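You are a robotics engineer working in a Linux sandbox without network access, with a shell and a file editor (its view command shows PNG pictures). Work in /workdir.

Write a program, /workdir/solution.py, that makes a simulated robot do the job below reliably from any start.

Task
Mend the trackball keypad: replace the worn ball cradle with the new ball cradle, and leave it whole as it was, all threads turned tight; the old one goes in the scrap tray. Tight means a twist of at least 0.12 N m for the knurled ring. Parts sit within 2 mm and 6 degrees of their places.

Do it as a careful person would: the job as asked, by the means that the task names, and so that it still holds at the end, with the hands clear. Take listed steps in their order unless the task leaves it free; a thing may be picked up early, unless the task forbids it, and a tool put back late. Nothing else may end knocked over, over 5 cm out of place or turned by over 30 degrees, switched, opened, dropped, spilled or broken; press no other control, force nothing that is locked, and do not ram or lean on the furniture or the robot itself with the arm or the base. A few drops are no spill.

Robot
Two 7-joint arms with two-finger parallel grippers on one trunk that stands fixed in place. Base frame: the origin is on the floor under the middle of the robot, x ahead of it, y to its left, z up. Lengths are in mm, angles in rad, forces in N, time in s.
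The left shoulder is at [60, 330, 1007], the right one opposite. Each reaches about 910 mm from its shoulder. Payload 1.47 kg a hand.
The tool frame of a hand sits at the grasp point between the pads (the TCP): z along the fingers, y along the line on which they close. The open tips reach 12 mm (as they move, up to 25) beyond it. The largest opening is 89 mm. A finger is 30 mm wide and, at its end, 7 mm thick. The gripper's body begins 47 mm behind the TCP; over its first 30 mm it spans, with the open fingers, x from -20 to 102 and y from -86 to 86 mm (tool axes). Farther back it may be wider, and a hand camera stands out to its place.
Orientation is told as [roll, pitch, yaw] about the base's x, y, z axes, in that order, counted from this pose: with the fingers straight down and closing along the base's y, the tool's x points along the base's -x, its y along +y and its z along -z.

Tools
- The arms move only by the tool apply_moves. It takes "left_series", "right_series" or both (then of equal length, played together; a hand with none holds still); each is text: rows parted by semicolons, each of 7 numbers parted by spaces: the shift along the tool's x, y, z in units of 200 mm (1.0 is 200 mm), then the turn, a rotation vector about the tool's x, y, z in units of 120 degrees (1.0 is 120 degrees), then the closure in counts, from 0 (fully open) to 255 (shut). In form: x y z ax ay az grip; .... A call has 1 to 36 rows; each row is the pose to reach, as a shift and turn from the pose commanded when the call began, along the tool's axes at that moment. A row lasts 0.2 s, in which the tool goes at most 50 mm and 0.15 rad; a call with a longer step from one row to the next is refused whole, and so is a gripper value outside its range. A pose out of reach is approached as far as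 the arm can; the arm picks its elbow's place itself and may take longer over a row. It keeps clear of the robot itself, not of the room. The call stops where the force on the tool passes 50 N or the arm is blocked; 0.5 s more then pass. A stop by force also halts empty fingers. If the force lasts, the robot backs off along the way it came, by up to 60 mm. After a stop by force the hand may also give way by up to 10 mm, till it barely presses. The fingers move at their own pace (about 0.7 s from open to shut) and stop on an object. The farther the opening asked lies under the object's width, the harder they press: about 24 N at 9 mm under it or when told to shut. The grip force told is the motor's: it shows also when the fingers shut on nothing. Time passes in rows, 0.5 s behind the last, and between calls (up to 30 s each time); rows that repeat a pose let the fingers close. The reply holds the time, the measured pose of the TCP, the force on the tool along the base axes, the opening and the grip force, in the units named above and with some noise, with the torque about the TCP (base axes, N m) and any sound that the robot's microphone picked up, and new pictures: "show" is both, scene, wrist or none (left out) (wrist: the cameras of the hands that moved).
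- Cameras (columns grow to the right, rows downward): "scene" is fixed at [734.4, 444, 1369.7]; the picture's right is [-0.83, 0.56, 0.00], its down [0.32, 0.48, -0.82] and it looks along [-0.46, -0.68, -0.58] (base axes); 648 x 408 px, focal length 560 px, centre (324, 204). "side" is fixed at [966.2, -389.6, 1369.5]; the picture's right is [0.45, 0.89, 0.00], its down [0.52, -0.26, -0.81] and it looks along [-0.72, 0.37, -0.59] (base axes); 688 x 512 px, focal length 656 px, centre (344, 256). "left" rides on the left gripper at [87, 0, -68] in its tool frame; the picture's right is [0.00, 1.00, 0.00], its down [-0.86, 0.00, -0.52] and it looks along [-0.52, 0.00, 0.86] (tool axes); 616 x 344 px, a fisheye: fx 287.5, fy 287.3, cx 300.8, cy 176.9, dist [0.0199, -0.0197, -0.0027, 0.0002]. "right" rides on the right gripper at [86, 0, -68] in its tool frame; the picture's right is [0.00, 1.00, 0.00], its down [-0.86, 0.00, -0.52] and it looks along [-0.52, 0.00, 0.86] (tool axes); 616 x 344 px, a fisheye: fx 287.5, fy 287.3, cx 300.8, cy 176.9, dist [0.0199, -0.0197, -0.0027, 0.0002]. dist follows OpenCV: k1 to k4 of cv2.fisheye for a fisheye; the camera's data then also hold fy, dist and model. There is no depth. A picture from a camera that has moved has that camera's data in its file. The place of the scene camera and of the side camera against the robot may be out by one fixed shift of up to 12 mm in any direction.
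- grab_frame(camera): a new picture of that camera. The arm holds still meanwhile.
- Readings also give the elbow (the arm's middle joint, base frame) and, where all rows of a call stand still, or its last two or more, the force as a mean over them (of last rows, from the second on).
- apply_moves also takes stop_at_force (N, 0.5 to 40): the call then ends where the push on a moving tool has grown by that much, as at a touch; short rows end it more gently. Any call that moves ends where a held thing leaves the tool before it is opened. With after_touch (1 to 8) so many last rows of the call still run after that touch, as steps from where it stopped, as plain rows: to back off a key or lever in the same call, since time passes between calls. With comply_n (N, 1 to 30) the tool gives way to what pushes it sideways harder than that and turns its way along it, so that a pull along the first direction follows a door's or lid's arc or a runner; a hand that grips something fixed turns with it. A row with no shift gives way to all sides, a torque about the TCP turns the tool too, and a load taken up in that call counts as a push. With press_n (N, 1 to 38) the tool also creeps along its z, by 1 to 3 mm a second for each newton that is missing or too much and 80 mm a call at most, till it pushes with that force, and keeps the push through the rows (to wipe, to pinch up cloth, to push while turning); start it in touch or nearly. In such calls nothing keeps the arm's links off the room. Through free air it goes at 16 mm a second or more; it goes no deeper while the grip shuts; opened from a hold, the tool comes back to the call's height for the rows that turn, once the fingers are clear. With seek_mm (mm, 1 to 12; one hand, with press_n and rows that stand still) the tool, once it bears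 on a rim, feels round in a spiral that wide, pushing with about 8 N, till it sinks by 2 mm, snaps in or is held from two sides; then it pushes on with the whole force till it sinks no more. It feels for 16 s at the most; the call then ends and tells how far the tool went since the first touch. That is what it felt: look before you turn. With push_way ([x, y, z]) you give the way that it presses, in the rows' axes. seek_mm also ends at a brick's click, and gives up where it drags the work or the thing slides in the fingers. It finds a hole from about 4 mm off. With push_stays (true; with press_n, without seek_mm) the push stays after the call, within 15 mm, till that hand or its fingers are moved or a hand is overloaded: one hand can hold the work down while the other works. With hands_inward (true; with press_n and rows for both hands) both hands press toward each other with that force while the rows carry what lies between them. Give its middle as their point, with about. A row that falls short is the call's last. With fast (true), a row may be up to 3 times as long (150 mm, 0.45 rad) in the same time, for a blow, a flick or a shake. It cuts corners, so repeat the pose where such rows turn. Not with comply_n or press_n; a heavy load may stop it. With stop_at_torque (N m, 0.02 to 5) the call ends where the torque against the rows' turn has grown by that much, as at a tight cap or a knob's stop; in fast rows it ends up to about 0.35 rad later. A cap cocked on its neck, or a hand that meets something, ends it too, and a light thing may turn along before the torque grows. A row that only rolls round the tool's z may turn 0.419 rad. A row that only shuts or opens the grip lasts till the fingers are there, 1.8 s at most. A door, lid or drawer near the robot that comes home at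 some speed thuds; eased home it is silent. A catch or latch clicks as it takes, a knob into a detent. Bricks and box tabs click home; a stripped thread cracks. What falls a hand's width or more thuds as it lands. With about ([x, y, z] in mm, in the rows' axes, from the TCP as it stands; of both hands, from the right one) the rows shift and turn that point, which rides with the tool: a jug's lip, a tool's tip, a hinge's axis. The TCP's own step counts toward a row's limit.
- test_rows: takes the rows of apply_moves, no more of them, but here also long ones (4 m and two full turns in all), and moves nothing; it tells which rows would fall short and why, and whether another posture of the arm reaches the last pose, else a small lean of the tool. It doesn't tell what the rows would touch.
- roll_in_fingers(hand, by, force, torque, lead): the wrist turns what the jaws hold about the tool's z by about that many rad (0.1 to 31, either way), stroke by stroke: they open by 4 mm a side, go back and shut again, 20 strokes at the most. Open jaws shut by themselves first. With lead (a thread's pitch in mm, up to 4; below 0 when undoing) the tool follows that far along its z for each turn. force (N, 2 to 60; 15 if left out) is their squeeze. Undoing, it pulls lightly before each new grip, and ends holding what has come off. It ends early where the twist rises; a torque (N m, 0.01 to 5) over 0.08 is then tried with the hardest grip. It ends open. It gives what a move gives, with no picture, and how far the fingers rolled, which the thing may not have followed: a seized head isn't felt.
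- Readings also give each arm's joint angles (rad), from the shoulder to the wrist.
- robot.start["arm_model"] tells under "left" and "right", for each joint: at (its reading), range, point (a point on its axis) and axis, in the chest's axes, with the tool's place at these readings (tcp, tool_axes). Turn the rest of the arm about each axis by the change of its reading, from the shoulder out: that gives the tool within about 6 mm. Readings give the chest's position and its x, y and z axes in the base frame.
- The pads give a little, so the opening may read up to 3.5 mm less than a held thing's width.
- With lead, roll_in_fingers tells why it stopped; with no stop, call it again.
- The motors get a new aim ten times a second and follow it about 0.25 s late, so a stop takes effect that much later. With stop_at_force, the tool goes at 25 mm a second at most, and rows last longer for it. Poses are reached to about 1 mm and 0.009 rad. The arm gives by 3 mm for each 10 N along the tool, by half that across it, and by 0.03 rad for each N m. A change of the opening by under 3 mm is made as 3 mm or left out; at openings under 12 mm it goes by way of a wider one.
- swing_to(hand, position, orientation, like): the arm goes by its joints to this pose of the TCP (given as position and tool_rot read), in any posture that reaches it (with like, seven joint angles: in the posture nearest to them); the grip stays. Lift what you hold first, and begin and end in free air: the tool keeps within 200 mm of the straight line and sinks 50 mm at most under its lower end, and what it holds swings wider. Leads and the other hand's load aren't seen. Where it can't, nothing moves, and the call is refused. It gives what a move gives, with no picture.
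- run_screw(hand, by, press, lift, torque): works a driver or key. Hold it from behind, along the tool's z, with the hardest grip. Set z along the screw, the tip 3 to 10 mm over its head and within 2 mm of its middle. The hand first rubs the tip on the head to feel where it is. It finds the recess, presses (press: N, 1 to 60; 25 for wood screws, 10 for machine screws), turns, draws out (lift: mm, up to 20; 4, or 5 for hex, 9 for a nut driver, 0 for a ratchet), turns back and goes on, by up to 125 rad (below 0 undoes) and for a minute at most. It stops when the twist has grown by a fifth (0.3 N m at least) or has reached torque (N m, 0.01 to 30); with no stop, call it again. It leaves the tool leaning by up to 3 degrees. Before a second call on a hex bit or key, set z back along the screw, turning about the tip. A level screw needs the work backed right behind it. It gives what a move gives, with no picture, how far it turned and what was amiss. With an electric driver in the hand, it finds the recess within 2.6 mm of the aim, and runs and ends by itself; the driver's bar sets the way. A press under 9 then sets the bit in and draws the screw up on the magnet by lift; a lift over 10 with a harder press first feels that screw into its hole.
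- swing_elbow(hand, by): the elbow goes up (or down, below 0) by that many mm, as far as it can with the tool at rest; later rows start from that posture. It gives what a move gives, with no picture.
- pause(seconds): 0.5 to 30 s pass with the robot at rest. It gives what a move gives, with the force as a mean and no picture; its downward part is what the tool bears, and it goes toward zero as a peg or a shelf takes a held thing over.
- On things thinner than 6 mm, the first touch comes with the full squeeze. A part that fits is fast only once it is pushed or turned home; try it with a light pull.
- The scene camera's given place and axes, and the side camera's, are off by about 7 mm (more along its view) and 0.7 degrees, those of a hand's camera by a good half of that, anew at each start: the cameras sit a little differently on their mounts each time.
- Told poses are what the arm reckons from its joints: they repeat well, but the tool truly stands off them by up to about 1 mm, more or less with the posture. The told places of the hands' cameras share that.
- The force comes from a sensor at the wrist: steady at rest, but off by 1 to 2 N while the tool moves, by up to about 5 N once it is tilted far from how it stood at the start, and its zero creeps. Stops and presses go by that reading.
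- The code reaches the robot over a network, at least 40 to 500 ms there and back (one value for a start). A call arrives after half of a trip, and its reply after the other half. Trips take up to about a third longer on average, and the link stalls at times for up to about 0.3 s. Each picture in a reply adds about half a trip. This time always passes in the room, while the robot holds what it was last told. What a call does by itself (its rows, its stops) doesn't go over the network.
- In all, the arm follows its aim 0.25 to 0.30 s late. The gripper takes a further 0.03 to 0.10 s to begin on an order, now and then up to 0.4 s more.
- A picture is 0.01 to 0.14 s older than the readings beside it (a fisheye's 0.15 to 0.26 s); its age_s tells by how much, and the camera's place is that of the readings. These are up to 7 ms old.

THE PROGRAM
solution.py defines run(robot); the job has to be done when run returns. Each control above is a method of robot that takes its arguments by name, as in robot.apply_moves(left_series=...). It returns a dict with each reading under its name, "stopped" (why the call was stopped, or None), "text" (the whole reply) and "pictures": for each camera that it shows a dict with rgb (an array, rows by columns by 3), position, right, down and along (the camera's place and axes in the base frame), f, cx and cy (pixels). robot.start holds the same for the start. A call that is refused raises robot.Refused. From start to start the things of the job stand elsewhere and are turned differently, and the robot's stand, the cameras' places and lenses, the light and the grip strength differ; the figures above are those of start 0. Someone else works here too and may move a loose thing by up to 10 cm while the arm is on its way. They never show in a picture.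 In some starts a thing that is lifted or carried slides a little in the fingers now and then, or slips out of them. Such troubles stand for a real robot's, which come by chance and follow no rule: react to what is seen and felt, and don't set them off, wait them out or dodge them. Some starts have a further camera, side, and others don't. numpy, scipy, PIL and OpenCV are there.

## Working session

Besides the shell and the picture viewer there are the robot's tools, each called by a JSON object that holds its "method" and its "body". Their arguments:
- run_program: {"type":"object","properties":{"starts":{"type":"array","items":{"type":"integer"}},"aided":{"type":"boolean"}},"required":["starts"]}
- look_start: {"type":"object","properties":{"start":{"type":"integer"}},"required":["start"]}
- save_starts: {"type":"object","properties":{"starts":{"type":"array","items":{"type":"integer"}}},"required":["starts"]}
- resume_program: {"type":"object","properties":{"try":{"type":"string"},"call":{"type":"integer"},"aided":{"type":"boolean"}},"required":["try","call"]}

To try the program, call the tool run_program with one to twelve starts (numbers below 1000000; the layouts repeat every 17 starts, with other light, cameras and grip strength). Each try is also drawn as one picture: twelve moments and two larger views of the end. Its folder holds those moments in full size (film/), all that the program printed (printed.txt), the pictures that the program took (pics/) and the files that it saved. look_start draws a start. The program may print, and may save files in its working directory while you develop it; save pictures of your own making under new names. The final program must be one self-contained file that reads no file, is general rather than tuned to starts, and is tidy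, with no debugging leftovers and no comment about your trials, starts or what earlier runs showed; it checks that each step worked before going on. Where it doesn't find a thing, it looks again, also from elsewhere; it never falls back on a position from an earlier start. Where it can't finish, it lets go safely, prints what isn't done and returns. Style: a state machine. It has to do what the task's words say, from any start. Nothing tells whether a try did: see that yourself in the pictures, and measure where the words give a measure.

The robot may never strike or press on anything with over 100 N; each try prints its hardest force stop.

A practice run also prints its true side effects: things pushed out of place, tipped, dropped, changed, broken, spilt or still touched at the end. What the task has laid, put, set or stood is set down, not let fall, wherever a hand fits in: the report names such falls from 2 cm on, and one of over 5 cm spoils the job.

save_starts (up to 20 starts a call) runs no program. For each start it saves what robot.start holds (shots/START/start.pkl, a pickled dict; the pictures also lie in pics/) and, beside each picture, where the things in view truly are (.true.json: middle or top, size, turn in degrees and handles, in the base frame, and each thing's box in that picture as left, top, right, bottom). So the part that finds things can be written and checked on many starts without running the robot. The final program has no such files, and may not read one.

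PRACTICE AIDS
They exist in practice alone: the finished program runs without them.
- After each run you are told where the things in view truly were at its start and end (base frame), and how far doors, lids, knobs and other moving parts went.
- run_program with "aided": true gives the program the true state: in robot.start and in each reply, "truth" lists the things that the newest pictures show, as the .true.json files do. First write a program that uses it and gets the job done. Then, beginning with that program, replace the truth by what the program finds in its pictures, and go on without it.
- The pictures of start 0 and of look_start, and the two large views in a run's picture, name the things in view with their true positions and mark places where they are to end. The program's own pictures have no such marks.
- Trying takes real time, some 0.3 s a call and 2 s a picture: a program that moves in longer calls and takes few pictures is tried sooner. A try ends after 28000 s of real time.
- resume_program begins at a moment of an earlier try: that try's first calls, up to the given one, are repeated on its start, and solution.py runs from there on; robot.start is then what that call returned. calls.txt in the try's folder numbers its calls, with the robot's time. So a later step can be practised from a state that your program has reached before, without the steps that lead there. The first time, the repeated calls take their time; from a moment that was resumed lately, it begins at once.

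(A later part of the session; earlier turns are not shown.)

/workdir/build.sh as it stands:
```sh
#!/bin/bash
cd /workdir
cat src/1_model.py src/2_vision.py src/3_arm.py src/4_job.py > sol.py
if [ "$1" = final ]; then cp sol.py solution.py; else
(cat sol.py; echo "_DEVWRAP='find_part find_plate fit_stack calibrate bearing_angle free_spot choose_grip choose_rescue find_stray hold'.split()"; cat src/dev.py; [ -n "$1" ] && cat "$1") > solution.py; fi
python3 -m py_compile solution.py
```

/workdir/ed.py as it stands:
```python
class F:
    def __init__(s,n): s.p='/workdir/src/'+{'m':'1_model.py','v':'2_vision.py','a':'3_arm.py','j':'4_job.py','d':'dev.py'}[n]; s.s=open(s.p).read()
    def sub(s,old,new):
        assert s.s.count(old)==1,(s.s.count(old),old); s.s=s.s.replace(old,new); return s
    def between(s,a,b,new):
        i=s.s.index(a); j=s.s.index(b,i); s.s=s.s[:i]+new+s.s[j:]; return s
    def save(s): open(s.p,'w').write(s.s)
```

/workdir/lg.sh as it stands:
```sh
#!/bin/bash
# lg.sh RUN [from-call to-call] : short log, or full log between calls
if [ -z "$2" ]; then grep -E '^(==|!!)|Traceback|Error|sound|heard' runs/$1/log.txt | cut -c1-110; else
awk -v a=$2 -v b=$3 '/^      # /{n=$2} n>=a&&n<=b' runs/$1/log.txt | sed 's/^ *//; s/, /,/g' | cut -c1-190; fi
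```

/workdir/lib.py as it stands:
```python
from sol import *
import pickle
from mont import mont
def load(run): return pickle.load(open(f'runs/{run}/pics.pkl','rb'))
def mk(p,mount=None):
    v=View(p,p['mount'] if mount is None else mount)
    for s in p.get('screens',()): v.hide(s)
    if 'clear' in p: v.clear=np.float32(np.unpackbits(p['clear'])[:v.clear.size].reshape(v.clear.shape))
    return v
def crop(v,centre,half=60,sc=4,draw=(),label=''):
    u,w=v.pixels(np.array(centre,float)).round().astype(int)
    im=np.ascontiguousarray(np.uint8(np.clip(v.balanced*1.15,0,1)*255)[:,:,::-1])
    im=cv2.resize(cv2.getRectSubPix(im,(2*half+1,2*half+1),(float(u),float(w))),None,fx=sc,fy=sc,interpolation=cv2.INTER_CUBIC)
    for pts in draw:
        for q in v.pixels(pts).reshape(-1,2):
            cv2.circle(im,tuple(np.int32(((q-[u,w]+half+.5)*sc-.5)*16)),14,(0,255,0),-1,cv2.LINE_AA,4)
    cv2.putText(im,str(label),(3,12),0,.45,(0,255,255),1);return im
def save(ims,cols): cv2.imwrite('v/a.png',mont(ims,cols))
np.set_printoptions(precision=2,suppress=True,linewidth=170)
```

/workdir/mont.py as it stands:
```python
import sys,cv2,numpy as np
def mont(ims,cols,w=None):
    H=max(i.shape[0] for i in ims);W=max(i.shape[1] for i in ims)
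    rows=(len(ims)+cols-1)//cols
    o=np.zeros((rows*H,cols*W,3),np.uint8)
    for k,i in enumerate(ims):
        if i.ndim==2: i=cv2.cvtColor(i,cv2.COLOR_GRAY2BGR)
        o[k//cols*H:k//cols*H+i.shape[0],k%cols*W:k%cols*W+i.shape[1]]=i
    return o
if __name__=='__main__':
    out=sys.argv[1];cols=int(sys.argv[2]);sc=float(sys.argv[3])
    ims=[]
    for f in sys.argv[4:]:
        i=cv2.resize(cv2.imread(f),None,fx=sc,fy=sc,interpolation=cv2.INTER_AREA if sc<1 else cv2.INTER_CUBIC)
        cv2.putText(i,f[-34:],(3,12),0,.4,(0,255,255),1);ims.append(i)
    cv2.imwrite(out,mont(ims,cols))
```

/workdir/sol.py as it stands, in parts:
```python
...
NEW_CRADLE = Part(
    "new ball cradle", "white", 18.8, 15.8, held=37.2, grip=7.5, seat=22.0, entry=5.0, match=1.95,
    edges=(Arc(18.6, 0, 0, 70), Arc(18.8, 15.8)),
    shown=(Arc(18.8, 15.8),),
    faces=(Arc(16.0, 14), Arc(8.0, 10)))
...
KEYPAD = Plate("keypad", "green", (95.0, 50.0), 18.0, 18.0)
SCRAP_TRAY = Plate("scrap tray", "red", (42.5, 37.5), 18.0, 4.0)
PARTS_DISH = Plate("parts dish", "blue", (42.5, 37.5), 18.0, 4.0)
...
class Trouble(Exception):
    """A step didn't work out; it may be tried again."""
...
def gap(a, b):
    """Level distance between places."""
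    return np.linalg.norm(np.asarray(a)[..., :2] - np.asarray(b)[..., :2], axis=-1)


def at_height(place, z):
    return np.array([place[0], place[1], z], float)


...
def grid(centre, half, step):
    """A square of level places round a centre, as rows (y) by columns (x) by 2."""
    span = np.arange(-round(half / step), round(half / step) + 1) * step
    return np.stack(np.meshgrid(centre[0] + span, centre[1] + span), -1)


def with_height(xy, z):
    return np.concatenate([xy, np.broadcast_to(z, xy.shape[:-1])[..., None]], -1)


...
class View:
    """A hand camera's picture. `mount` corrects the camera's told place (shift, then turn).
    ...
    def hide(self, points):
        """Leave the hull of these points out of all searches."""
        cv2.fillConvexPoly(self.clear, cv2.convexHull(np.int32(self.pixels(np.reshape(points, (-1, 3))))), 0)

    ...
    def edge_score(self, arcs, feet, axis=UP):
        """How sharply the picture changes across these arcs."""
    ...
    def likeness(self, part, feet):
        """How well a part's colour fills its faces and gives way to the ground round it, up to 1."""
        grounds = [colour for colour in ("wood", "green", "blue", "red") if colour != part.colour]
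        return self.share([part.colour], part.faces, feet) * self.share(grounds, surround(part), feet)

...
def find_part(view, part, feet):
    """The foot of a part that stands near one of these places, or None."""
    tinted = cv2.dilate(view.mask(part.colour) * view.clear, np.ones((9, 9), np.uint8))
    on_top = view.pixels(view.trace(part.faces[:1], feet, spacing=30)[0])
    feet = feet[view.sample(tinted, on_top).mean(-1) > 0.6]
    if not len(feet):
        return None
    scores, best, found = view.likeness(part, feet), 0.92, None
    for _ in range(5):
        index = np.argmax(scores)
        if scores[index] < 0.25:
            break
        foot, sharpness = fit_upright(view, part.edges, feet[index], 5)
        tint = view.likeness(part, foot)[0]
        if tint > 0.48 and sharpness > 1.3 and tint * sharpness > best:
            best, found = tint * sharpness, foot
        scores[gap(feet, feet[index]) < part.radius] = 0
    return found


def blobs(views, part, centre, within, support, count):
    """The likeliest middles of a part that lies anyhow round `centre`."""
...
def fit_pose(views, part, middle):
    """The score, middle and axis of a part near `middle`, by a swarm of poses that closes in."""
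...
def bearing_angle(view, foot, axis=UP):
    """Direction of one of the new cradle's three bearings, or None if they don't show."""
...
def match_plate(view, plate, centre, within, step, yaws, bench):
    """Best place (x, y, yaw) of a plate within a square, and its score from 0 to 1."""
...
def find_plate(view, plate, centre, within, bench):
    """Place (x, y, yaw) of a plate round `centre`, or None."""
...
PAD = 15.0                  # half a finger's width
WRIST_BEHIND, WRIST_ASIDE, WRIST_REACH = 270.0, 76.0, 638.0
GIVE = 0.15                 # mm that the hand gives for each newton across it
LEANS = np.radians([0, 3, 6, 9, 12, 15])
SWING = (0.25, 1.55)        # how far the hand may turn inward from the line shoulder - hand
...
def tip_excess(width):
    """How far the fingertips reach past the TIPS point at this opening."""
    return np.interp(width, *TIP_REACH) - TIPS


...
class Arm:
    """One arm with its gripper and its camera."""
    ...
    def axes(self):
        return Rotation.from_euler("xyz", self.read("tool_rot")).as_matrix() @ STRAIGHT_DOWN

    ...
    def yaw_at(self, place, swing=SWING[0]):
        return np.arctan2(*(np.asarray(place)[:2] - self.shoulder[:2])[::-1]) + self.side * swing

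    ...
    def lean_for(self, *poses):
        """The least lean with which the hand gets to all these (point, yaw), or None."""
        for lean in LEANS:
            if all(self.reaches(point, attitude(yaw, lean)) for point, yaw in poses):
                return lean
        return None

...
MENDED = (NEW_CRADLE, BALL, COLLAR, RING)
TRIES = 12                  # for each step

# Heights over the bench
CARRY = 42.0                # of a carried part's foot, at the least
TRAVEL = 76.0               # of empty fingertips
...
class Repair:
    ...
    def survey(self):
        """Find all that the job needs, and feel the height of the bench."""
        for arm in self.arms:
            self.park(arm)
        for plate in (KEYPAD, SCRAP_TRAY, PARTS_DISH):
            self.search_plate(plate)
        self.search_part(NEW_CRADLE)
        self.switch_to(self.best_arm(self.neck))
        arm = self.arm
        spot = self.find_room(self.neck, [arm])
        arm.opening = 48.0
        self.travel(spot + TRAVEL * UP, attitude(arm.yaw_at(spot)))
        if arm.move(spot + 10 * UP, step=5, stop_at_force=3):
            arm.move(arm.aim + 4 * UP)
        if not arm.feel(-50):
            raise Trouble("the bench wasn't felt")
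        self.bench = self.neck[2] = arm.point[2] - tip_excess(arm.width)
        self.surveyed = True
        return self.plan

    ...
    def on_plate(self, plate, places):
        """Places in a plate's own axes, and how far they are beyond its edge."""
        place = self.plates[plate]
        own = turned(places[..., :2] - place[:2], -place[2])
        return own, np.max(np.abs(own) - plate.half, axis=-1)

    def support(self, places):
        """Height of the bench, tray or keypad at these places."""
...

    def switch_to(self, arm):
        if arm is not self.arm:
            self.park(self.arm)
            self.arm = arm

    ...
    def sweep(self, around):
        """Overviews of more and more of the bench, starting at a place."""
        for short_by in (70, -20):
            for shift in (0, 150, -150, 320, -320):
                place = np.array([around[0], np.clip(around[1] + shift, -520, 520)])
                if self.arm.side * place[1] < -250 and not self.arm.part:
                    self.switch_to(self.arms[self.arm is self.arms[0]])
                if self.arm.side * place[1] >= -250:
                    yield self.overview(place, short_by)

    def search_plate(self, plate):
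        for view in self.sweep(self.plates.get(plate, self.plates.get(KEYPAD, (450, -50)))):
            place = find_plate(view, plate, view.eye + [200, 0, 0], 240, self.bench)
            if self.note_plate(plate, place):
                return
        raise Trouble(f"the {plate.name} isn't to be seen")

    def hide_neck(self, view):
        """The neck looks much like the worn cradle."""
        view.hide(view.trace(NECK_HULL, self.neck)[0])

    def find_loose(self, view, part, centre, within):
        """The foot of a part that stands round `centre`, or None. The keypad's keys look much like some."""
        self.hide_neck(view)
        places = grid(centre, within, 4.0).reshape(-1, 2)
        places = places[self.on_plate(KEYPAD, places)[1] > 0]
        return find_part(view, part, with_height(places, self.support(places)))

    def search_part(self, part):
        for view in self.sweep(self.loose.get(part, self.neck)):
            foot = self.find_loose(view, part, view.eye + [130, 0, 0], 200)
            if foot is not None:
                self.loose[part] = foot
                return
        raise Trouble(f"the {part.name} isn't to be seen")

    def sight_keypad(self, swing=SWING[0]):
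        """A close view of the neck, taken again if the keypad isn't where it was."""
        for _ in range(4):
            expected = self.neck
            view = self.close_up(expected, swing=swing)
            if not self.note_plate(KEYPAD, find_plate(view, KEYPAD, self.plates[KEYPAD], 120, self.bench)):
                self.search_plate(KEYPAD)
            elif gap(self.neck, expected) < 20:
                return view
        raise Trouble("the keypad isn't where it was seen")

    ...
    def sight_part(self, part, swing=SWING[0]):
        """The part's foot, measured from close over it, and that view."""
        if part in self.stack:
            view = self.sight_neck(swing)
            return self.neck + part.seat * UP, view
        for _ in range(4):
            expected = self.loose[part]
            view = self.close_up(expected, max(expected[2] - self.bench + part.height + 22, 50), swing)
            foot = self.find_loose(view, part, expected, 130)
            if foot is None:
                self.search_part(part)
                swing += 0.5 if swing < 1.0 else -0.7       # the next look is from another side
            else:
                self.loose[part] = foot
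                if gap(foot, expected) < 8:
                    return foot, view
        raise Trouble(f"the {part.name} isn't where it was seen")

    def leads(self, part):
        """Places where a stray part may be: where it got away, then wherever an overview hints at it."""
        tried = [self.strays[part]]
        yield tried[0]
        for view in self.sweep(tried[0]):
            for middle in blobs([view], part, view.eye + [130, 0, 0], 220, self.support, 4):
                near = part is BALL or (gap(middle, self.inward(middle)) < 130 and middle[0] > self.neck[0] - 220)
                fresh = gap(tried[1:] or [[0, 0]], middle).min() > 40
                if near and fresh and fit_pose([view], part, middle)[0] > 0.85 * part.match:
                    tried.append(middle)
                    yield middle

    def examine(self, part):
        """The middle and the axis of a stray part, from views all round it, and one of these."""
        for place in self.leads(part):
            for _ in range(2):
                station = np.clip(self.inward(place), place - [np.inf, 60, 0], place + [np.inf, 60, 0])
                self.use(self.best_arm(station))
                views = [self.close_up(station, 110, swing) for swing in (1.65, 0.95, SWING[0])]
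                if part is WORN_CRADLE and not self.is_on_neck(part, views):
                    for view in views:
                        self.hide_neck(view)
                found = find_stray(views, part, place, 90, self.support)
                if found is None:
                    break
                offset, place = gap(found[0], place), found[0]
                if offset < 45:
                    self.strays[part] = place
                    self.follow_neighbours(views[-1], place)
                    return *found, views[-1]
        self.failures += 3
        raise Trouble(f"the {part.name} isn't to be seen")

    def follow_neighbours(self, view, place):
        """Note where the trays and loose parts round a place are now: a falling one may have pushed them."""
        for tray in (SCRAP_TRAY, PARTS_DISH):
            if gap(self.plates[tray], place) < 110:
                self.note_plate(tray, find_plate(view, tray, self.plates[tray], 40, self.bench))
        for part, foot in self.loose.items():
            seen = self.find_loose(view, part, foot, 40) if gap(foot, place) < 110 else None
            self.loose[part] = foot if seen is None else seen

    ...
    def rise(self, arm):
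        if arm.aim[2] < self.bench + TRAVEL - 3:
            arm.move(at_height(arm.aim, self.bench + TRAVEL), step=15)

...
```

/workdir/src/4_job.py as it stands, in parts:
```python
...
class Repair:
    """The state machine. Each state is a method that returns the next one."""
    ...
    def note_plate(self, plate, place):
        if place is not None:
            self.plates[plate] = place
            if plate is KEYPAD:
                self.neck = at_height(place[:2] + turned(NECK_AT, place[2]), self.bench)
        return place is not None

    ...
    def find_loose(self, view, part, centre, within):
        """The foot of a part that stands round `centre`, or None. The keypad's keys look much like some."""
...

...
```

View /tmp/m.png

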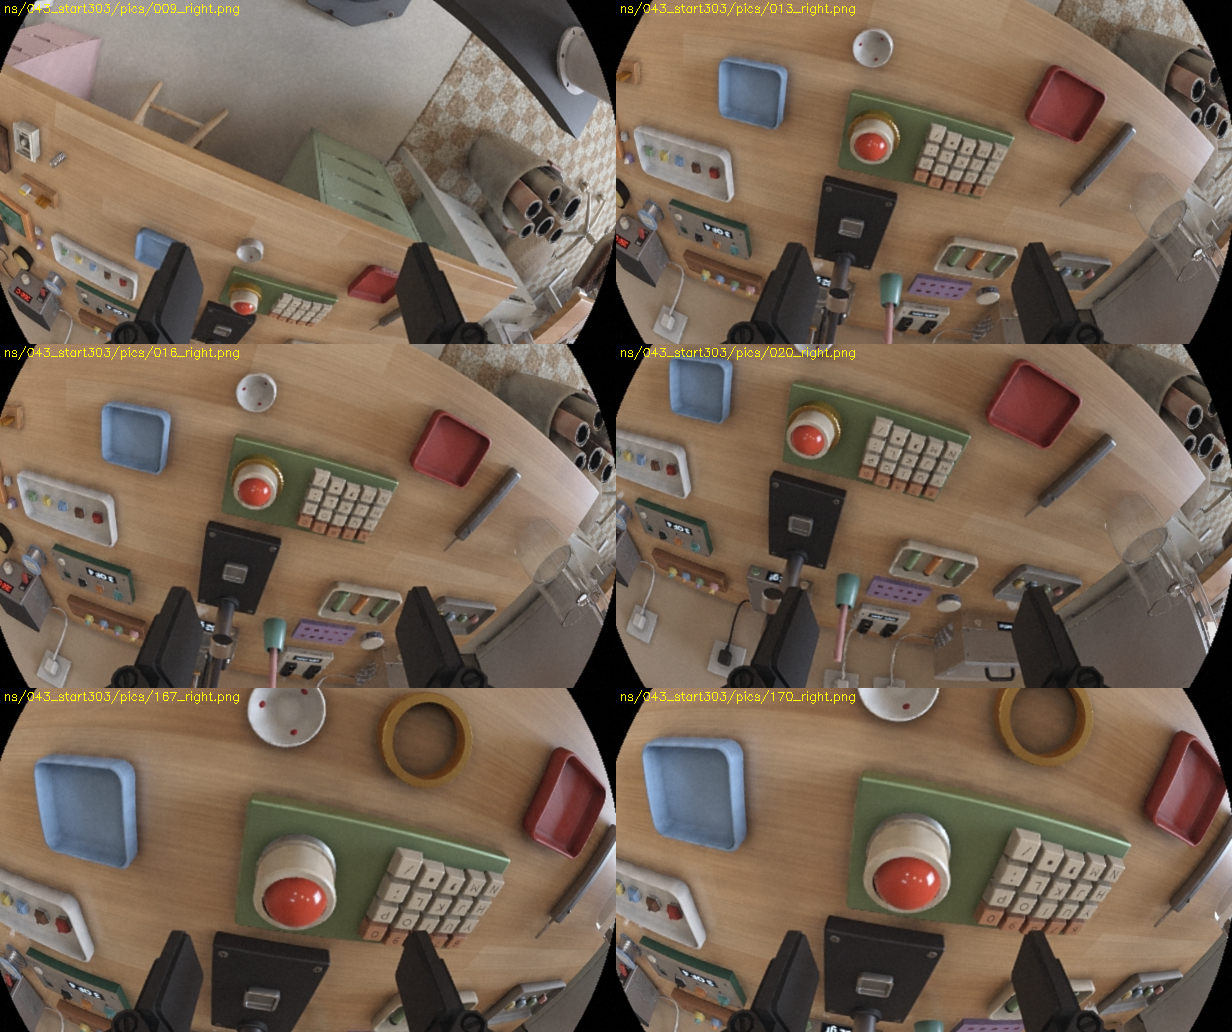

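```bash
cd /workdir && cat > t43.py <<'E'
from lib import *
import json
def ld(n):
    p=f'/workdir/runs/043_start303/pics/{n}'
    j=json.load(open(p+'.json')); j['rgb']=cv2.imread(p+'.png')[...,::-1]
    return View(j,np.zeros(6))
j=Repair.__new__(Repair); j.bench=800.; j.plates={}; j.loose={}
v=ld('009_right'); pl=find_plate(v,KEYPAD,v.eye+[200,0,0],240,800.); print('keypad',pl,match_plate(v,KEYPAD,pl,3,1.5,[pl[2]],800.)[1],match_plate(v,KEYPAD,np.array([696,68]),20,1.5,np.radians(np.arange(-100,-76,2)),800.)); j.note_plate(KEYPAD,pl); print(j.neck)
for n in ('013_right','016_right','020_right'):
    v=ld(n); f=j.find_loose(v,NEW_CRADLE,v.eye+[130,0,0],200); print(n,f,'lean',np.degrees(np.arccos(-v.axes[2,2])).round()-31,f is not None and (v.likeness(NEW_CRADLE,f),v.edge_score(NEW_CRADLE.edges,f),bearing_angle(v,f)))
vs=[ld(n+'_left') for n in ('260','263','266')]
for m in blobs(vs,NEW_CRADLE,f,90,j.support,6): print(fit_pose(vs,NEW_CRADLE,m))
E
python3 t43.py
```

```text
keypad [702.4   72.4    4.71] 0.47671306 (array([702.  ,  72.5 ,  -1.57]), np.float32(0.47796035))
[690.4  12.4 800. ]
013_right [606.61 -16.37 800.  ] lean 6.0 (array([1.], dtype=float32), array([2.21]), np.float64(0.5344793620992067))
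016_right [606.83 -16.64 800.  ] lean 6.0 (array([1.], dtype=float32), array([2.19]), np.float64(0.5181678911041928))
020_right [864.5  175.32 800.  ] lean 15.0 (array([0.64], dtype=float32), array([1.6]), None)
(np.float64(1.6160729176975928), array([942.58, 158.11, 819.65]), array([-0.36, -0.03,  0.93]))
(np.float64(1.8715596683163367), array([960.13, 161.05, 808.34]), array([ 0.39,  0.08, -0.92]))
(np.float64(1.9263764166371014), array([930.5 , 276.31, 831.67]), array([ 0.09,  0.01, -1.  ]))
(np.float64(1.3568443968933346), array([921.52, 153.22, 834.37]), array([ 0.04, -0.05, -1.  ]))
(np.float64(1.631907275252373), array([911.83, 264.25, 843.27]), array([-0.04,  0.05,  1.  ]))
(np.float64(1.3010567480095303), array([951.79, 233.71, 802.4 ]), array([ 0.72, -0.01,  0.69]))
```

```bash
cd /workdir && python3 - <<'E'
from lib import *
a=Arm.__new__(Arm); a.shoulder=np.array([60,-330,1007.]); a.side=-1
for sw in (0.25,0.5,1.0):
  print(sw,max(r for r in range(600,900) if a.lean_for((np.array([60+r,-330,881.]),a.yaw_at([60+r,-330],sw))) is not None))
from ed import F
F('v').sub('''    """The foot of a part that stands near one of these places, or None."""''','''    """The foot of a part that stands near one of these places, or None, and how well it matches."""''').sub('''    if not len(feet):
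        return None
''','''    if not len(feet):
        return None, 0.0
''').sub('''            best, found = tint * sharpness, foot
        scores[gap(feet, feet[index]) < part.radius] = 0
    return found
''','''            best, found = tint * sharpness, foot
        scores[gap(feet, feet[index]) < part.radius] = 0
    return found, 0.0 if found is None else best
''').save()
F('a').sub('''WRIST_BEHIND, WRIST_ASIDE, WRIST_REACH = 270.0, 76.0, 638.0
''','''WRIST_BEHIND, WRIST_ASIDE, WRIST_REACH = 270.0, 76.0, 638.0
BENCH_REACH = 775.0         # level, from the shoulder to a thing on the bench, at the greatest lean
''').save()
F('j').sub('''        for plate in (KEYPAD, SCRAP_TRAY, PARTS_DISH):
            self.search_plate(plate)
''','''        for plate in (KEYPAD, KEYPAD, SCRAP_TRAY, PARTS_DISH):      # from afar, the keypad's ends look alike
            self.search_plate(plate)
''').sub('''    def switch_to(self, arm):''','''    def in_reach(self, places):
        return np.min([gap(places, arm.shoulder) for arm in self.arms], axis=0) < BENCH_REACH

    def switch_to(self, arm):''').sub("for short_by in (70, -20):","for short_by in (70, -20, 150):").between('''    def find_loose(self''','''    def sight_keypad(''','''    def find_loose(self, view, part, centre, within):
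        """The foot of a part that stands in reach round `centre`, or None, and how well it matches.
        The keypad is left out: its keys look much like a cradle."""
        self.hide_neck(view)
        places = grid(centre, within, 4.0).reshape(-1, 2)
        places = places[self.in_reach(places) & (self.on_plate(KEYPAD, places)[1] > 0)]
        return find_part(view, part, with_height(places, self.support(places))) if len(places) else (None, 0.0)

    def search_part(self, part):
        """Look over the bench till the part shows clearly. Failing that, the best match is taken."""
        finds = []
        for view in self.sweep(self.loose.get(part, self.neck)):
            finds.append(self.find_loose(view, part, view.eye + [130, 0, 0], 200))
            if finds[-1][1] > CLEAR_MATCH:
                break
        foot = max(finds, key=lambda find: find[1])[0]
        if foot is None:
            raise Trouble(f"the {part.name} isn't to be seen")
        self.loose[part] = foot

''').sub('''            foot = self.find_loose(view, part, expected, 130)
''','''            foot = self.find_loose(view, part, expected, 130)[0]
''').sub("seen = self.find_loose(view, part, foot, 40) if","seen = self.find_loose(view, part, foot, 40)[0] if").sub('''                if found is None:
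                    break
''','''                if found is None or not self.in_reach(found[0]):
                    break
''').sub('''                if near and fresh and fit_pose([view], part, middle)[0] > 0.85 * part.match:
''','''                if near and fresh and self.in_reach(middle) and fit_pose([view], part, middle)[0] > 0.85 * part.match:
''').sub('''TRIES = 12                  # for each step
''','''TRIES = 12                  # for each step
CLEAR_MATCH = 1.3           # a standing part that matches so well is no look-alike
''').save()
E
./build.sh; grep -n "find_loose\|find_part" sol.py; awk 'length>120{print FILENAME": "FNR": "length}' sol.py
```

```text
0.25 768
0.5 761
1.0 736
323:def find_part(view, part, feet):
1271:    def find_loose(self, view, part, centre, within):
1277:        return find_part(view, part, with_height(places, self.support(places))) if len(places) else (None, 0.0)
1283:            finds.append(self.find_loose(view, part, view.eye + [130, 0, 0], 200))
1323:            foot = self.find_loose(view, part, expected, 130)[0]
1372:            seen = self.find_loose(view, part, foot, 40)[0] if gap(foot, place) < 110 else None
```

```bash
cd /workdir && sed -i 's/BENCH_REACH = 775.0/BENCH_REACH = 765.0/' src/3_arm.py && ./build.sh && cat > t44.py <<'E'
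from lib import *
import json,glob
from multiprocessing import Pool
def ld(p):
    j=json.load(open(p[:-4]+'.json')); j['rgb']=cv2.imread(p)[...,::-1]
    return View(j,np.zeros(6))
def one(d):
    P=sorted(glob.glob(d+'/pics/*_right.png'))[1:5]; out=[]
    for p in P:
        v=ld(p); pl=find_plate(v,KEYPAD,v.eye+[200,0,0],240,800.)
        if pl is None: out.append('none'); continue
        s=match_plate(v,KEYPAD,pl,3,1.5,[pl[2]],800.)[1]; s2=match_plate(v,KEYPAD,pl,9,1.5,pl[2]+np.pi+np.radians([-3,0,3]),800.)[1]
        out.append('%.2f/%.2f'%(s,s2))
    return d[5:]+' '+' '.join(out)
print('\n'.join(Pool(2).map(one,sorted(glob.glob('runs/04[23]*')+glob.glob('runs/033*')))))
E
python3 t44.py
```

```text
033_start200 0.55/0.26 0.72/0.22 0.72/0.22 0.69/0.22
033_start201 0.46/0.26 0.50/0.15 none none
033_start202 0.50/0.26 0.72/0.23 0.72/0.23 0.72/0.22
033_start203 0.68/0.21 0.71/0.20 0.73/0.21 0.67/0.20
033_start204 0.66/0.24 0.67/0.21 0.69/0.21 0.69/0.20
033_start205 0.55/0.23 0.75/0.24 0.75/0.24 0.74/0.24
033_start206 0.51/0.16 0.67/0.19 0.63/0.17 0.59/0.16
033_start207 0.50/0.05 0.52/0.26 0.45/0.06 0.72/0.22
033_start208 0.54/0.24 0.54/0.16 0.53/0.16 0.55/0.16
042_start209 0.64/0.24 0.63/0.17 0.64/0.17 0.61/0.16
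042_start210 0.53/0.25 0.70/0.20 0.72/0.21 0.62/0.20
042_start211 0.60/0.25 0.75/0.21 0.75/0.20 0.73/0.22
042_start212 0.66/0.19 0.68/0.19 0.67/0.19 0.59/0.17
042_start213 0.57/0.25 0.69/0.20 0.70/0.20 0.70/0.20
042_start214 0.50/0.20 0.72/0.24 0.74/0.24 0.69/0.20
042_start215 0.55/0.26 0.70/0.22 0.69/0.22 0.63/0.19
042_start216 0.54/0.21 0.74/0.21 0.74/0.21 0.67/0.20
043_start300 0.55/0.28 0.75/0.24 0.75/0.24 0.74/0.23
043_start301 0.53/0.22 0.77/0.23 0.74/0.21 0.70/0.21
043_start302 0.53/0.24 0.72/0.23 0.73/0.23 0.72/0.23
043_start303 0.48/0.26 0.73/0.22 0.72/0.22 0.68/0.23
043_start304 0.48/0.26 0.70/0.22 0.70/0.22 0.71/0.22
043_start305 0.49/0.17 0.60/0.17 0.59/0.17 0.53/0.16
```

```bash
cd /workdir && cat > t45.py <<'E'
from t44 import *
E
sed -i 's/^print(.\\n..join(Pool/if __name__=="__main__": print("\\n".join(Pool/' t44.py; cat > t45.py <<'E'
from t44 import *
def hand(v):
    A=np.array([[0,1,0],[-.86,0,-.52],[-.52,0,.86]]).T; R=v.axes@np.linalg.inv(A)
    return v.eye+R@(np.array([0,0,23])-[86,0,-68]),R
for d in ('runs/043_start303','runs/033_start201'):
  for p in sorted(glob.glob(d+'/pics/*_right.png'))[1:6]:
    v=ld(p); pt,R=hand(v); half,reach=44.5,tip_excess(89)+3
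    finger=[(x,y,z) for x in (-18,18) for y,z in ((half-3,reach),(half+11,reach),(half-3,-40),(half+32,-36),(95,-75),(0,-95))]
    for side in (1,-1): v.hide(pt+(np.array(finger)*[1,side,1])@R.T)
    pl=find_plate(v,KEYPAD,v.eye+[200,0,0],240,800.)
    print(p[5:],pt.round(),'lean %.0f'%np.degrees(np.arccos(-R[2,2])),'keypad',pl,pl is not None and match_plate(v,KEYPAD,pl,3,1.5,[pl[2]],800.)[1],'scrap',find_plate(v,SCRAP_TRAY,v.eye+[200,0,0],240,800.),'dish',find_plate(v,PARTS_DISH,v.eye+[200,0,0],240,800.))
E
python3 t45.py; sed -n 1,24p runs/043_start303/calls.txt | tr '\n' ';'
```

```text
043_start303/pics/009_right.png [ 378.  -50. 1012.] lean 6 keypad [700.9   34.4    1.64] 0.48872077 scrap None dish None
043_start303/pics/013_right.png [ 629.   35. 1013.] lean 8 keypad [706.7   70.3    4.73] 0.7263101 scrap [594.7  206.8    1.57] dish [ 689.7  -146.2     1.57]
043_start303/pics/016_right.png [ 629.   35. 1011.] lean 8 keypad [706.6   70.3    4.73] 0.72047126 scrap [594.6  206.8    1.57] dish [ 689.6  -146.2     1.57]
043_start303/pics/020_right.png [ 637.   96. 1011.] lean 16 keypad [708.5   68.9    4.73] 0.6820125 scrap [595.   207.9    1.57] dish [ 690.5  -147.6     1.57]
043_start303/pics/167_right.png [684.  10. 875.] lean 6 keypad [708.4   72.8    4.71] 0.64970684 scrap [586.4 230.8   0. ] dish [ 689.9  -148.7     1.57]
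033_start201/pics/009_right.png [ 378.  -51. 1011.] lean 6 keypad [701.5   35.6    1.64] 0.4727109 scrap None dish None
033_start201/pics/012_right.png [ 378.   99. 1011.] lean 6 keypad None False scrap [596.8  208.7    1.57] dish [ 693.3  -149.8     1.57]
033_start201/pics/016_right.png [ 378. -198. 1011.] lean 6 keypad None False scrap None dish [ 690.2 -145.1    0. ]
033_start201/pics/027_right.png [ 378. -369. 1011.] lean 6 keypad None False scrap None dish [ 687.3 -141.2    0. ]
033_start201/pics/031_right.png [ 467.  -49. 1011.] lean 6 keypad [704.9   70.2    4.71] 0.50940526 scrap None dish [ 681.4  -146.8     1.57]
1 3.1 s apply_moves;2 6.2 s swing_to;3 8.4 s apply_moves;4 10.2 s swing_to;5 14.0 s apply_moves;6 15.1 s pause;7 15.3 s grab_frame;8 18.5 s apply_moves;9 19.7 s pause;10 19.8 s grab_frame;11 21.7 s apply_moves;12 22.9 s pause;13 23.0 s grab_frame;14 24.3 s apply_moves;15 25.4 s pause;16 25.6 s grab_frame;17 30.1 s apply_moves;18 34.9 s apply_moves;19 39.2 s apply_moves;20 42.9 s apply_moves;21 44.9 s apply_moves;22 46.3 s apply_moves;23 47.5 s pause;24 47.6 s grab_frame;
```

{"method": "run_program", "body": {"starts": [303,235,236,224]}}

```text
start 303: the program ran to its end; ended at 682 s after 427 calls; force stops 0; side effects: none; picture: runs/044_start303/film.png
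truly, at the start (base frame, mm): trackball keypad middle [696.0, 68.0, 814.0], turned -88.0 degrees; ball cradle middle [599.0, -18.0, 808.0], turned -90.0 degrees; tracking ball middle [686.0, 8.0, 844.0], turned -88.0 degrees; ball collar middle [686.0, 8.0, 838.0], turned -88.0 degrees; knurled ring middle [686.0, 8.0, 825.0], turned -88.0 degrees; scrap tray inside top [585.0, 205.0, 804.0], turned -90.0 degrees; dummy spring middle [585.0, -345.0, 814.0], turned -90.0 degrees; scrap tray middle [585.0, 205.0, 809.0], turned -90.0 degrees; parts dish middle [680.0, -145.0, 809.0], turned -90.0 degrees; giant switch housing middle [585.0, -425.0, 812.0], turned -87.0 degrees; electric screwdriver middle [645.0, 307.0, 808.0], turned -10.0 degrees; contact leaf middle [685.0, -381.0, 819.0], turned -90.0 degrees; slotted holder middle [685.0, -405.0, 806.0], turned -90.0 degrees; water jug middle [650.0, 490.0, 884.0], turned 90.0 degrees; light module middle [685.0, -431.0, 819.0], turned -90.0 degrees
truly, at the end (base frame, mm): trackball keypad middle [695.0, 66.0, 814.0], turned -89.0 degrees; ball cradle middle [683.0, 7.0, 830.0], turned -89.0 degrees; tracking ball middle [683.0, 7.0, 844.0], turned -92.0 degrees; ball collar middle [684.0, 7.0, 838.0], turned -89.0 degrees; knurled ring middle [684.0, 6.0, 825.0], turned 17.0 degrees; worn ball cradle middle [587.0, 205.0, 812.0], turned -74.0 degrees; scrap tray inside top [585.0, 205.0, 804.0], turned -90.0 degrees; giant switch housing middle [585.0, -425.0, 812.0], turned -87.0 degrees; water jug middle [650.0, 490.0, 884.0], turned 90.0 degrees; dummy spring middle [585.0, -345.0, 814.0], turned -90.0 degrees
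truly, parts that move: switch opener lever turns from 60 (shut) to 0 (open) degrees: 60 at the start, 60 to 60 on the way, 60 at the end
The ring is tight at 0.20 N m.
The keypad is mended, and the worn cradle is in the scrap tray.

start 235: the program ran to its end; ended at 743 s after 493 calls; force stops 0; side effects: track scrap was pushed out of place; picture: runs/044_start235/film.png
truly, at the start (base frame, mm): trackball keypad middle [696.0, 68.0, 814.0], turned -88.0 degrees; ball cradle middle [599.0, -18.0, 808.0], turned -90.0 degrees; tracking ball middle [686.0, 8.0, 844.0], turned -88.0 degrees; ball collar middle [686.0, 8.0, 838.0], turned -88.0 degrees; knurled ring middle [686.0, 8.0, 825.0], turned -88.0 degrees; scrap tray inside top [585.0, 205.0, 804.0], turned -90.0 degrees; parts dish middle [680.0, -145.0, 809.0], turned -90.0 degrees; dummy spring middle [585.0, -345.0, 814.0], turned -90.0 degrees; giant switch housing middle [585.0, -425.0, 812.0], turned -87.0 degrees; scrap tray middle [585.0, 205.0, 809.0], turned -90.0 degrees; contact leaf middle [685.0, -381.0, 819.0], turned -90.0 degrees; slotted holder middle [685.0, -405.0, 806.0], turned -90.0 degrees; switch opener lever middle [851.0, 10.0, 1016.0], turned to 60.0 degrees (shut 60.0, open 0.0); light module middle [685.0, -431.0, 819.0], turned -90.0 degrees; electric screwdriver middle [645.0, 307.0, 808.0], turned -10.0 degrees
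truly, at the end (base frame, mm): trackball keypad middle [696.0, 67.0, 814.0], turned -89.0 degrees; ball cradle middle [586.0, -20.0, 808.0], turned -97.0 degrees; tracking ball middle [682.0, -145.0, 821.0], turned -104.0 degrees; ball collar middle [585.0, -101.0, 812.0], turned -93.0 degrees; knurled ring middle [585.0, 62.0, 807.0], turned 26.0 degrees; worn ball cradle middle [588.0, -209.0, 808.0], turned 132.0 degrees; scrap tray inside top [646.0, -2.0, 822.0], turned -82.0 degrees; giant switch housing middle [585.0, -425.0, 812.0], turned -87.0 degrees; water jug middle [650.0, 490.0, 884.0], turned 90.0 degrees; dummy spring middle [585.0, -345.0, 814.0], turned -90.0 degrees
truly, parts that move: switch opener lever turns from 60 (shut) to 0 (open) degrees: 60 at the start, 60 to 60 on the way, 60 at the end
verify: the worn ball cradle isn't to be seen
fetch: the worn ball cradle isn't to be seen
fetch: the worn ball cradle isn't to be seen
rescue: the fingers didn't find the worn ball cradle
fetch: no grip on the worn ball cradle reaches its goal
fetch: no grip on the worn ball cradle reaches its goal
fetch: no grip on the worn ball cradle reaches its goal
fetch: no grip on the worn ball cradle reaches its goal
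fetch: no grip on the worn ball cradle reaches its goal
fetch: no grip on the worn ball cradle reaches its goal
Not done: the worn ball cradle to scrap tray.
Not done: the new ball cradle to the keypad's neck.
Not done: the tracking ball to the keypad's neck.
Not done: the ball collar to the keypad's neck.
Not done: the knurled ring to the keypad's neck.
Not done: tightening the ring.

start 236: the program ran to its end; ended at 708 s after 442 calls; force stops 0; side effects: none; picture: runs/044_start236/film.png
truly, at the start (base frame, mm): trackball keypad middle [677.0, 95.0, 814.0], turned -81.0 degrees; ball cradle middle [601.0, -138.0, 808.0], turned -58.0 degrees; tracking ball middle [675.0, 34.0, 844.0], turned -81.0 degrees; ball collar middle [675.0, 34.0, 838.0], turned -81.0 degrees; knurled ring middle [675.0, 34.0, 825.0], turned -81.0 degrees; scrap tray inside top [585.0, 255.0, 804.0], turned -90.0 degrees; dummy spring middle [585.0, -295.0, 814.0], turned -90.0 degrees; scrap tray middle [585.0, 255.0, 809.0], turned -90.0 degrees; parts dish middle [680.0, -95.0, 809.0], turned -90.0 degrees; giant switch housing middle [585.0, -375.0, 812.0], turned -87.0 degrees
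truly, at the end (base frame, mm): trackball keypad middle [677.0, 94.0, 814.0], turned -81.0 degrees; ball cradle middle [673.0, 33.0, 830.0], turned -82.0 degrees; tracking ball middle [673.0, 33.0, 844.0], turned -88.0 degrees; ball collar middle [674.0, 33.0, 838.0], turned -82.0 degrees; knurled ring middle [674.0, 33.0, 825.0], turned 28.0 degrees; worn ball cradle middle [587.0, 256.0, 812.0], turned -64.0 degrees; scrap tray inside top [585.0, 255.0, 804.0], turned -90.0 degrees; giant switch housing middle [585.0, -375.0, 812.0], turned -87.0 degrees; water jug middle [650.0, 540.0, 884.0], turned 90.0 degrees; dummy spring middle [585.0, -295.0, 814.0], turned -90.0 degrees
truly, parts that move: switch opener lever turns from 60 (shut) to 0 (open) degrees: 60 at the start, 60 to 60 on the way, 60 at the end
The ring is tight at 0.21 N m.
The keypad is mended, and the worn cradle is in the scrap tray.

start 224: the program ran to its end; ended at 590 s after 346 calls; force stops 0; side effects: none; picture: runs/044_start224/film.png
truly, at the start (base frame, mm): trackball keypad middle [643.0, -25.0, 814.0], turned -91.0 degrees; ball cradle middle [683.0, -288.0, 808.0], turned 39.0 degrees; tracking ball middle [630.0, -85.0, 844.0], turned -91.0 degrees; ball collar middle [630.0, -85.0, 838.0], turned -91.0 degrees; knurled ring middle [630.0, -85.0, 825.0], turned -91.0 degrees; scrap tray inside top [585.0, 155.0, 804.0], turned -90.0 degrees; dummy spring middle [585.0, -395.0, 814.0], turned -90.0 degrees; parts dish middle [680.0, -195.0, 809.0], turned -90.0 degrees; scrap tray middle [585.0, 155.0, 809.0], turned -90.0 degrees; giant switch housing middle [585.0, -475.0, 812.0], turned -87.0 degrees; contact leaf middle [685.0, -431.0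, 819.0], turned -90.0 degrees; electric screwdriver middle [645.0, 257.0, 808.0], turned -10.0 degrees
truly, at the end (base frame, mm): trackball keypad middle [643.0, -25.0, 814.0], turned -92.0 degrees; ball cradle middle [629.0, -85.0, 830.0], turned 28.0 degrees; tracking ball middle [629.0, -85.0, 844.0], turned -92.0 degrees; ball collar middle [629.0, -85.0, 838.0], turned -92.0 degrees; knurled ring middle [629.0, -85.0, 825.0], turned 36.0 degrees; worn ball cradle middle [587.0, 156.0, 812.0], turned -101.0 degrees; scrap tray inside top [585.0, 155.0, 804.0], turned -90.0 degrees; giant switch housing middle [585.0, -475.0, 812.0], turned -87.0 degrees; dummy spring middle [585.0, -395.0, 814.0], turned -90.0 degrees; water jug middle [650.0, 440.0, 884.0], turned 90.0 degrees
truly, parts that move: switch opener lever turns from 60 (shut) to 0 (open) degrees: 60 at the start, 60 to 60 on the way, 60 at the end
The ring is tight at 0.19 N m.
The keypad is mended, and the worn cradle is in the scrap tray.
```

```bash
cd /workdir; ./lg.sh 044_start235 | sed -n 9,60p; awk '/^== set_down worn/{p=1} p' runs/044_start235/log.txt | grep -v '^      #' | sed 's/^ *//; s/, /,/g' | cut -c1-120 | grep -v '^pic' | head -12
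```

```text
== set_down tracking ball right call 182 t 281.7
== verify tracking ball right call 190 t 295.7
== fetch worn ball cradle right call 193 t 298.2
== set_down worn ball cradle right call 201 t 311.1
== verify worn ball cradle right call 209 t 326.9
!! TROUBLE the worn ball cradle isn't to be seen call 260
== recover worn ball cradle left call 260 t 400.8
== fetch worn ball cradle left call 260 t 400.8
!! TROUBLE the worn ball cradle isn't to be seen call 333
== recover worn ball cradle left call 333 t 495.1
== fetch worn ball cradle left call 333 t 495.1
!! TROUBLE the worn ball cradle isn't to be seen call 382
== recover worn ball cradle left call 382 t 567.1
== rescue worn ball cradle left call 382 t 567.1
!! TROUBLE the fingers didn't find the worn ball cradle call 416
== recover worn ball cradle right call 416 t 626.9
== rescue worn ball cradle right call 417 t 628.2
== set_down worn ball cradle right call 439 t 665.8
== rescue worn ball cradle right call 447 t 680.5
== fetch worn ball cradle right call 457 t 690.7
!! TROUBLE no grip on the worn ball cradle reaches its goal call 460
== recover worn ball cradle right call 460 t 696.4
== fetch worn ball cradle right call 461 t 697.7
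!! TROUBLE no grip on the worn ball cradle reaches its goal call 464
== recover worn ball cradle right call 464 t 699.7
== fetch worn ball cradle right call 466 t 704.8
!! TROUBLE no grip on the worn ball cradle reaches its goal call 469
== recover worn ball cradle right call 469 t 709.8
== rescue worn ball cradle right call 470 t 711.0
== fetch worn ball cradle right call 479 t 721.4
!! TROUBLE no grip on the worn ball cradle reaches its goal call 482
== recover worn ball cradle right call 482 t 727.9
== fetch worn ball cradle right call 483 t 729.2
!! TROUBLE no grip on the worn ball cradle reaches its goal call 486
== recover worn ball cradle right call 486 t 731.2
== fetch worn ball cradle right call 487 t 733.3
!! TROUBLE no grip on the worn ball cradle reaches its goal call 490
== recover worn ball cradle right call 490 t 735.3
== give_up worn ball cradle right call 492 t 740.4
== set_down worn ball cradle right call 201 t 311.1
find_plate scrap tray [584.4,202.9,1.57] 130 799.86 -> [584.4,206.4,1.57]
INHAND worn ball cradle [-0.06,0.45,0.0] tilt 0.2 
== verify worn ball cradle right call 209 t 326.9
find_part worn ball cradle .. -> (None 0.00)
find_part worn ball cradle .. -> (None 0.00)
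find_part worn ball cradle .. -> (None 0.00)
find_part worn ball cradle .. -> (None 0.00)
find_part worn ball cradle .. -> (None 0.00)
find_part worn ball cradle .. -> (None 0.00)
find_part worn ball cradle .. -> (None 0.00)
find_part worn ball cradle .. -> (None 0.00)
```

```bash
cd /workdir && ./lg.sh 044_start235 201 213 | sed 's/J \[[^]]*\]//' | cut -c1-130; cat > t46.py <<'E'
from lib import *
P=load('044_start235'); idx=[i for i,p in enumerate(P) if p['tag'].startswith('verify') and int(p['tag'][6:])>205][:6]
print([(i,P[i]['tag'],P[i]['cam'],P[i]['point'].round()) for i in idx])
ims=[np.uint8(np.clip(mk(P[i]).balanced,0,1)*255)[...,::-1] for i in [idx[0]-1]+idx[:3]]
save(ims,2)
E
python3 t46.py
```

```text
# 201 r [678.1,7.1,862.9] [0.005,-0.262,0.246] F [-0.6,1.0,0.1] Tz -0.05 w 37.0   
== set_down worn ball cradle right call 201 t 311.1
# 202 r [677.8,7.0,875.7] [0.005,-0.264,0.248] F [-0.6,0.9,0.0] Tz -0.05 w 37.0   
# 203 r [578.7,203.0,875.7] [0.003,-0.265,-0.007] F [-0.5,0.7,0.1] Tz -0.04 w 37.0   
pic 25
find_plate scrap tray [584.4,202.9,1.57] 130 799.86 -> [584.4,206.4,1.57]
INHAND worn ball cradle [-0.06,0.45,0.0] tilt 0.2 
# 206 r [578.8,205.6,876.0] [-0.002,-0.258,-0.005] F [-0.5,0.6,0.1] Tz -0.02 w 37.0   
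# 207 r [578.2,205.9,843.4] [-0.002,-0.258,-0.005] F [-0.7,0.8,0.0] Tz -0.03 w 37.0   
# 208 r [578.8,206.5,837.7] [-0.002,-0.26,-0.005] F [-0.6,0.8,0.9] Tz -0.04 w 37.0  stopped in row 13: F 
# 209 r [578.0,206.0,837.8] [-0.002,-0.26,-0.005] F [-0.6,1.0,0.2] Tz -0.05 w 47.2   
== verify worn ball cradle right call 209 t 326.9
# 210 r [578.4,205.9,897.7] [-0.002,-0.258,-0.005] F [-0.6,0.8,-0.4] Tz -0.04 w 65.7   
# 211 r [580.2,204.5,872.3] [0.0,-0.213,0.548] F [-0.4,0.9,-0.1] Tz -0.03 w 65.7   
pic 26
find_part worn ball cradle .. -> (None 0.00)
[(26, 'verify213', 'right', array([585., 207., 850.])), (27, 'verify217', 'right', array([ 515.,  207., 1010.])), (28, 'verify221', 'left', array([ 515.,  357., 1010.])), (29, 'verify224', 'left', array([ 515.,   57., 1009.])), (30, 'verify227', 'left', array([ 514.,  520., 1010.])), (31, 'verify230', 'left', array([ 515., -113., 1010.]))]
```

View /workdir/v/a.png

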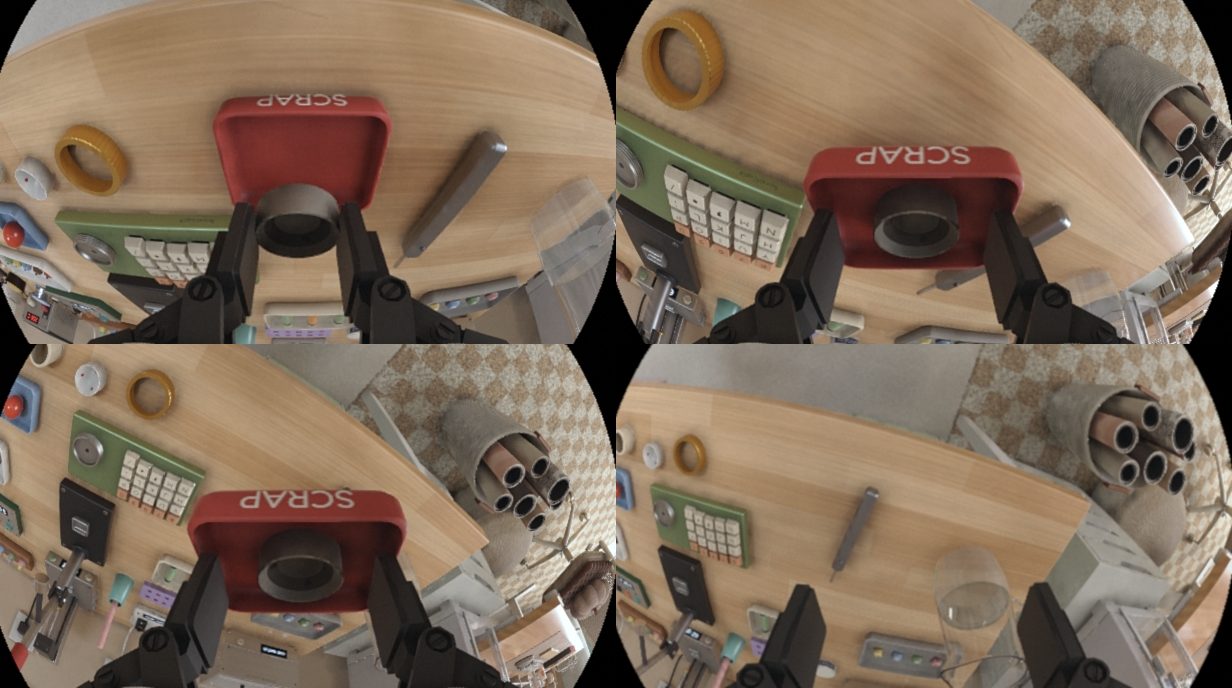

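```bash
cd /workdir && python3 - <<'E'
from ed import F
F('j').sub('''        if not arm.part:
            arm.opening = max(arm.opening, 66.0)
''','''        if not arm.part and arm.opening < LOOKING:
            self.rise(arm)          # fingers that open in a tray would take it along
            arm.opening = LOOKING
''').sub('''TRIES = 12                  # for each step
''','''TRIES = 12                  # for each step
LOOKING = 66.0              # opening at which the fingers leave the view free
''').sub('''        place_yaws = arm.yaw_at(target, swings)
        for swing in swings:
            yaw, place_costs = arm.yaw_at(foot, swing), swings.copy()
''','''        over_target, place_yaws = at_height(target, self.bench + TRAVEL), arm.yaw_at(target, swings)
        reached = [arm.lean_for((over_target, yaw)) is not None for yaw in place_yaws]
        for swing in swings:
            yaw, place_costs = arm.yaw_at(foot, swing), np.where(reached, swings, np.inf)
''').sub('''            lean = arm.lean_for((at_height(foot, self.bench + TRAVEL), yaw),
                                (at_height(target, self.bench + TRAVEL), place_yaws[best]))
''','''            lean = arm.lean_for((at_height(foot, self.bench + TRAVEL), yaw), (over_target, place_yaws[best]))
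''').save()
E
./build.sh; grep -n "opening" sol.py | grep -v '#' | cut -c1-120
```

```text
499:    """How far the fingertips reach past the TIPS point at this opening."""
518:        self.opening = self.width
614:        closure = round(255 * np.clip(1 - self.opening / FULL_OPENING, 0, 1))
641:    def set_opening(self, width):
642:        self.opening = min(width, FULL_OPENING)
646:        self.set_opening(part.held - 10)
658:        self.set_opening(self.width + 10)
779:        arm.opening = 48.0
1005:        if arm.opening < arm.width - 3:
1237:        if not arm.part and arm.opening < LOOKING:
1239:            arm.opening = LOOKING
1428:        arm.opening = part.held + 13
1451:        arm.opening = 0.0
1530:        if arm.opening < RING.held:
```

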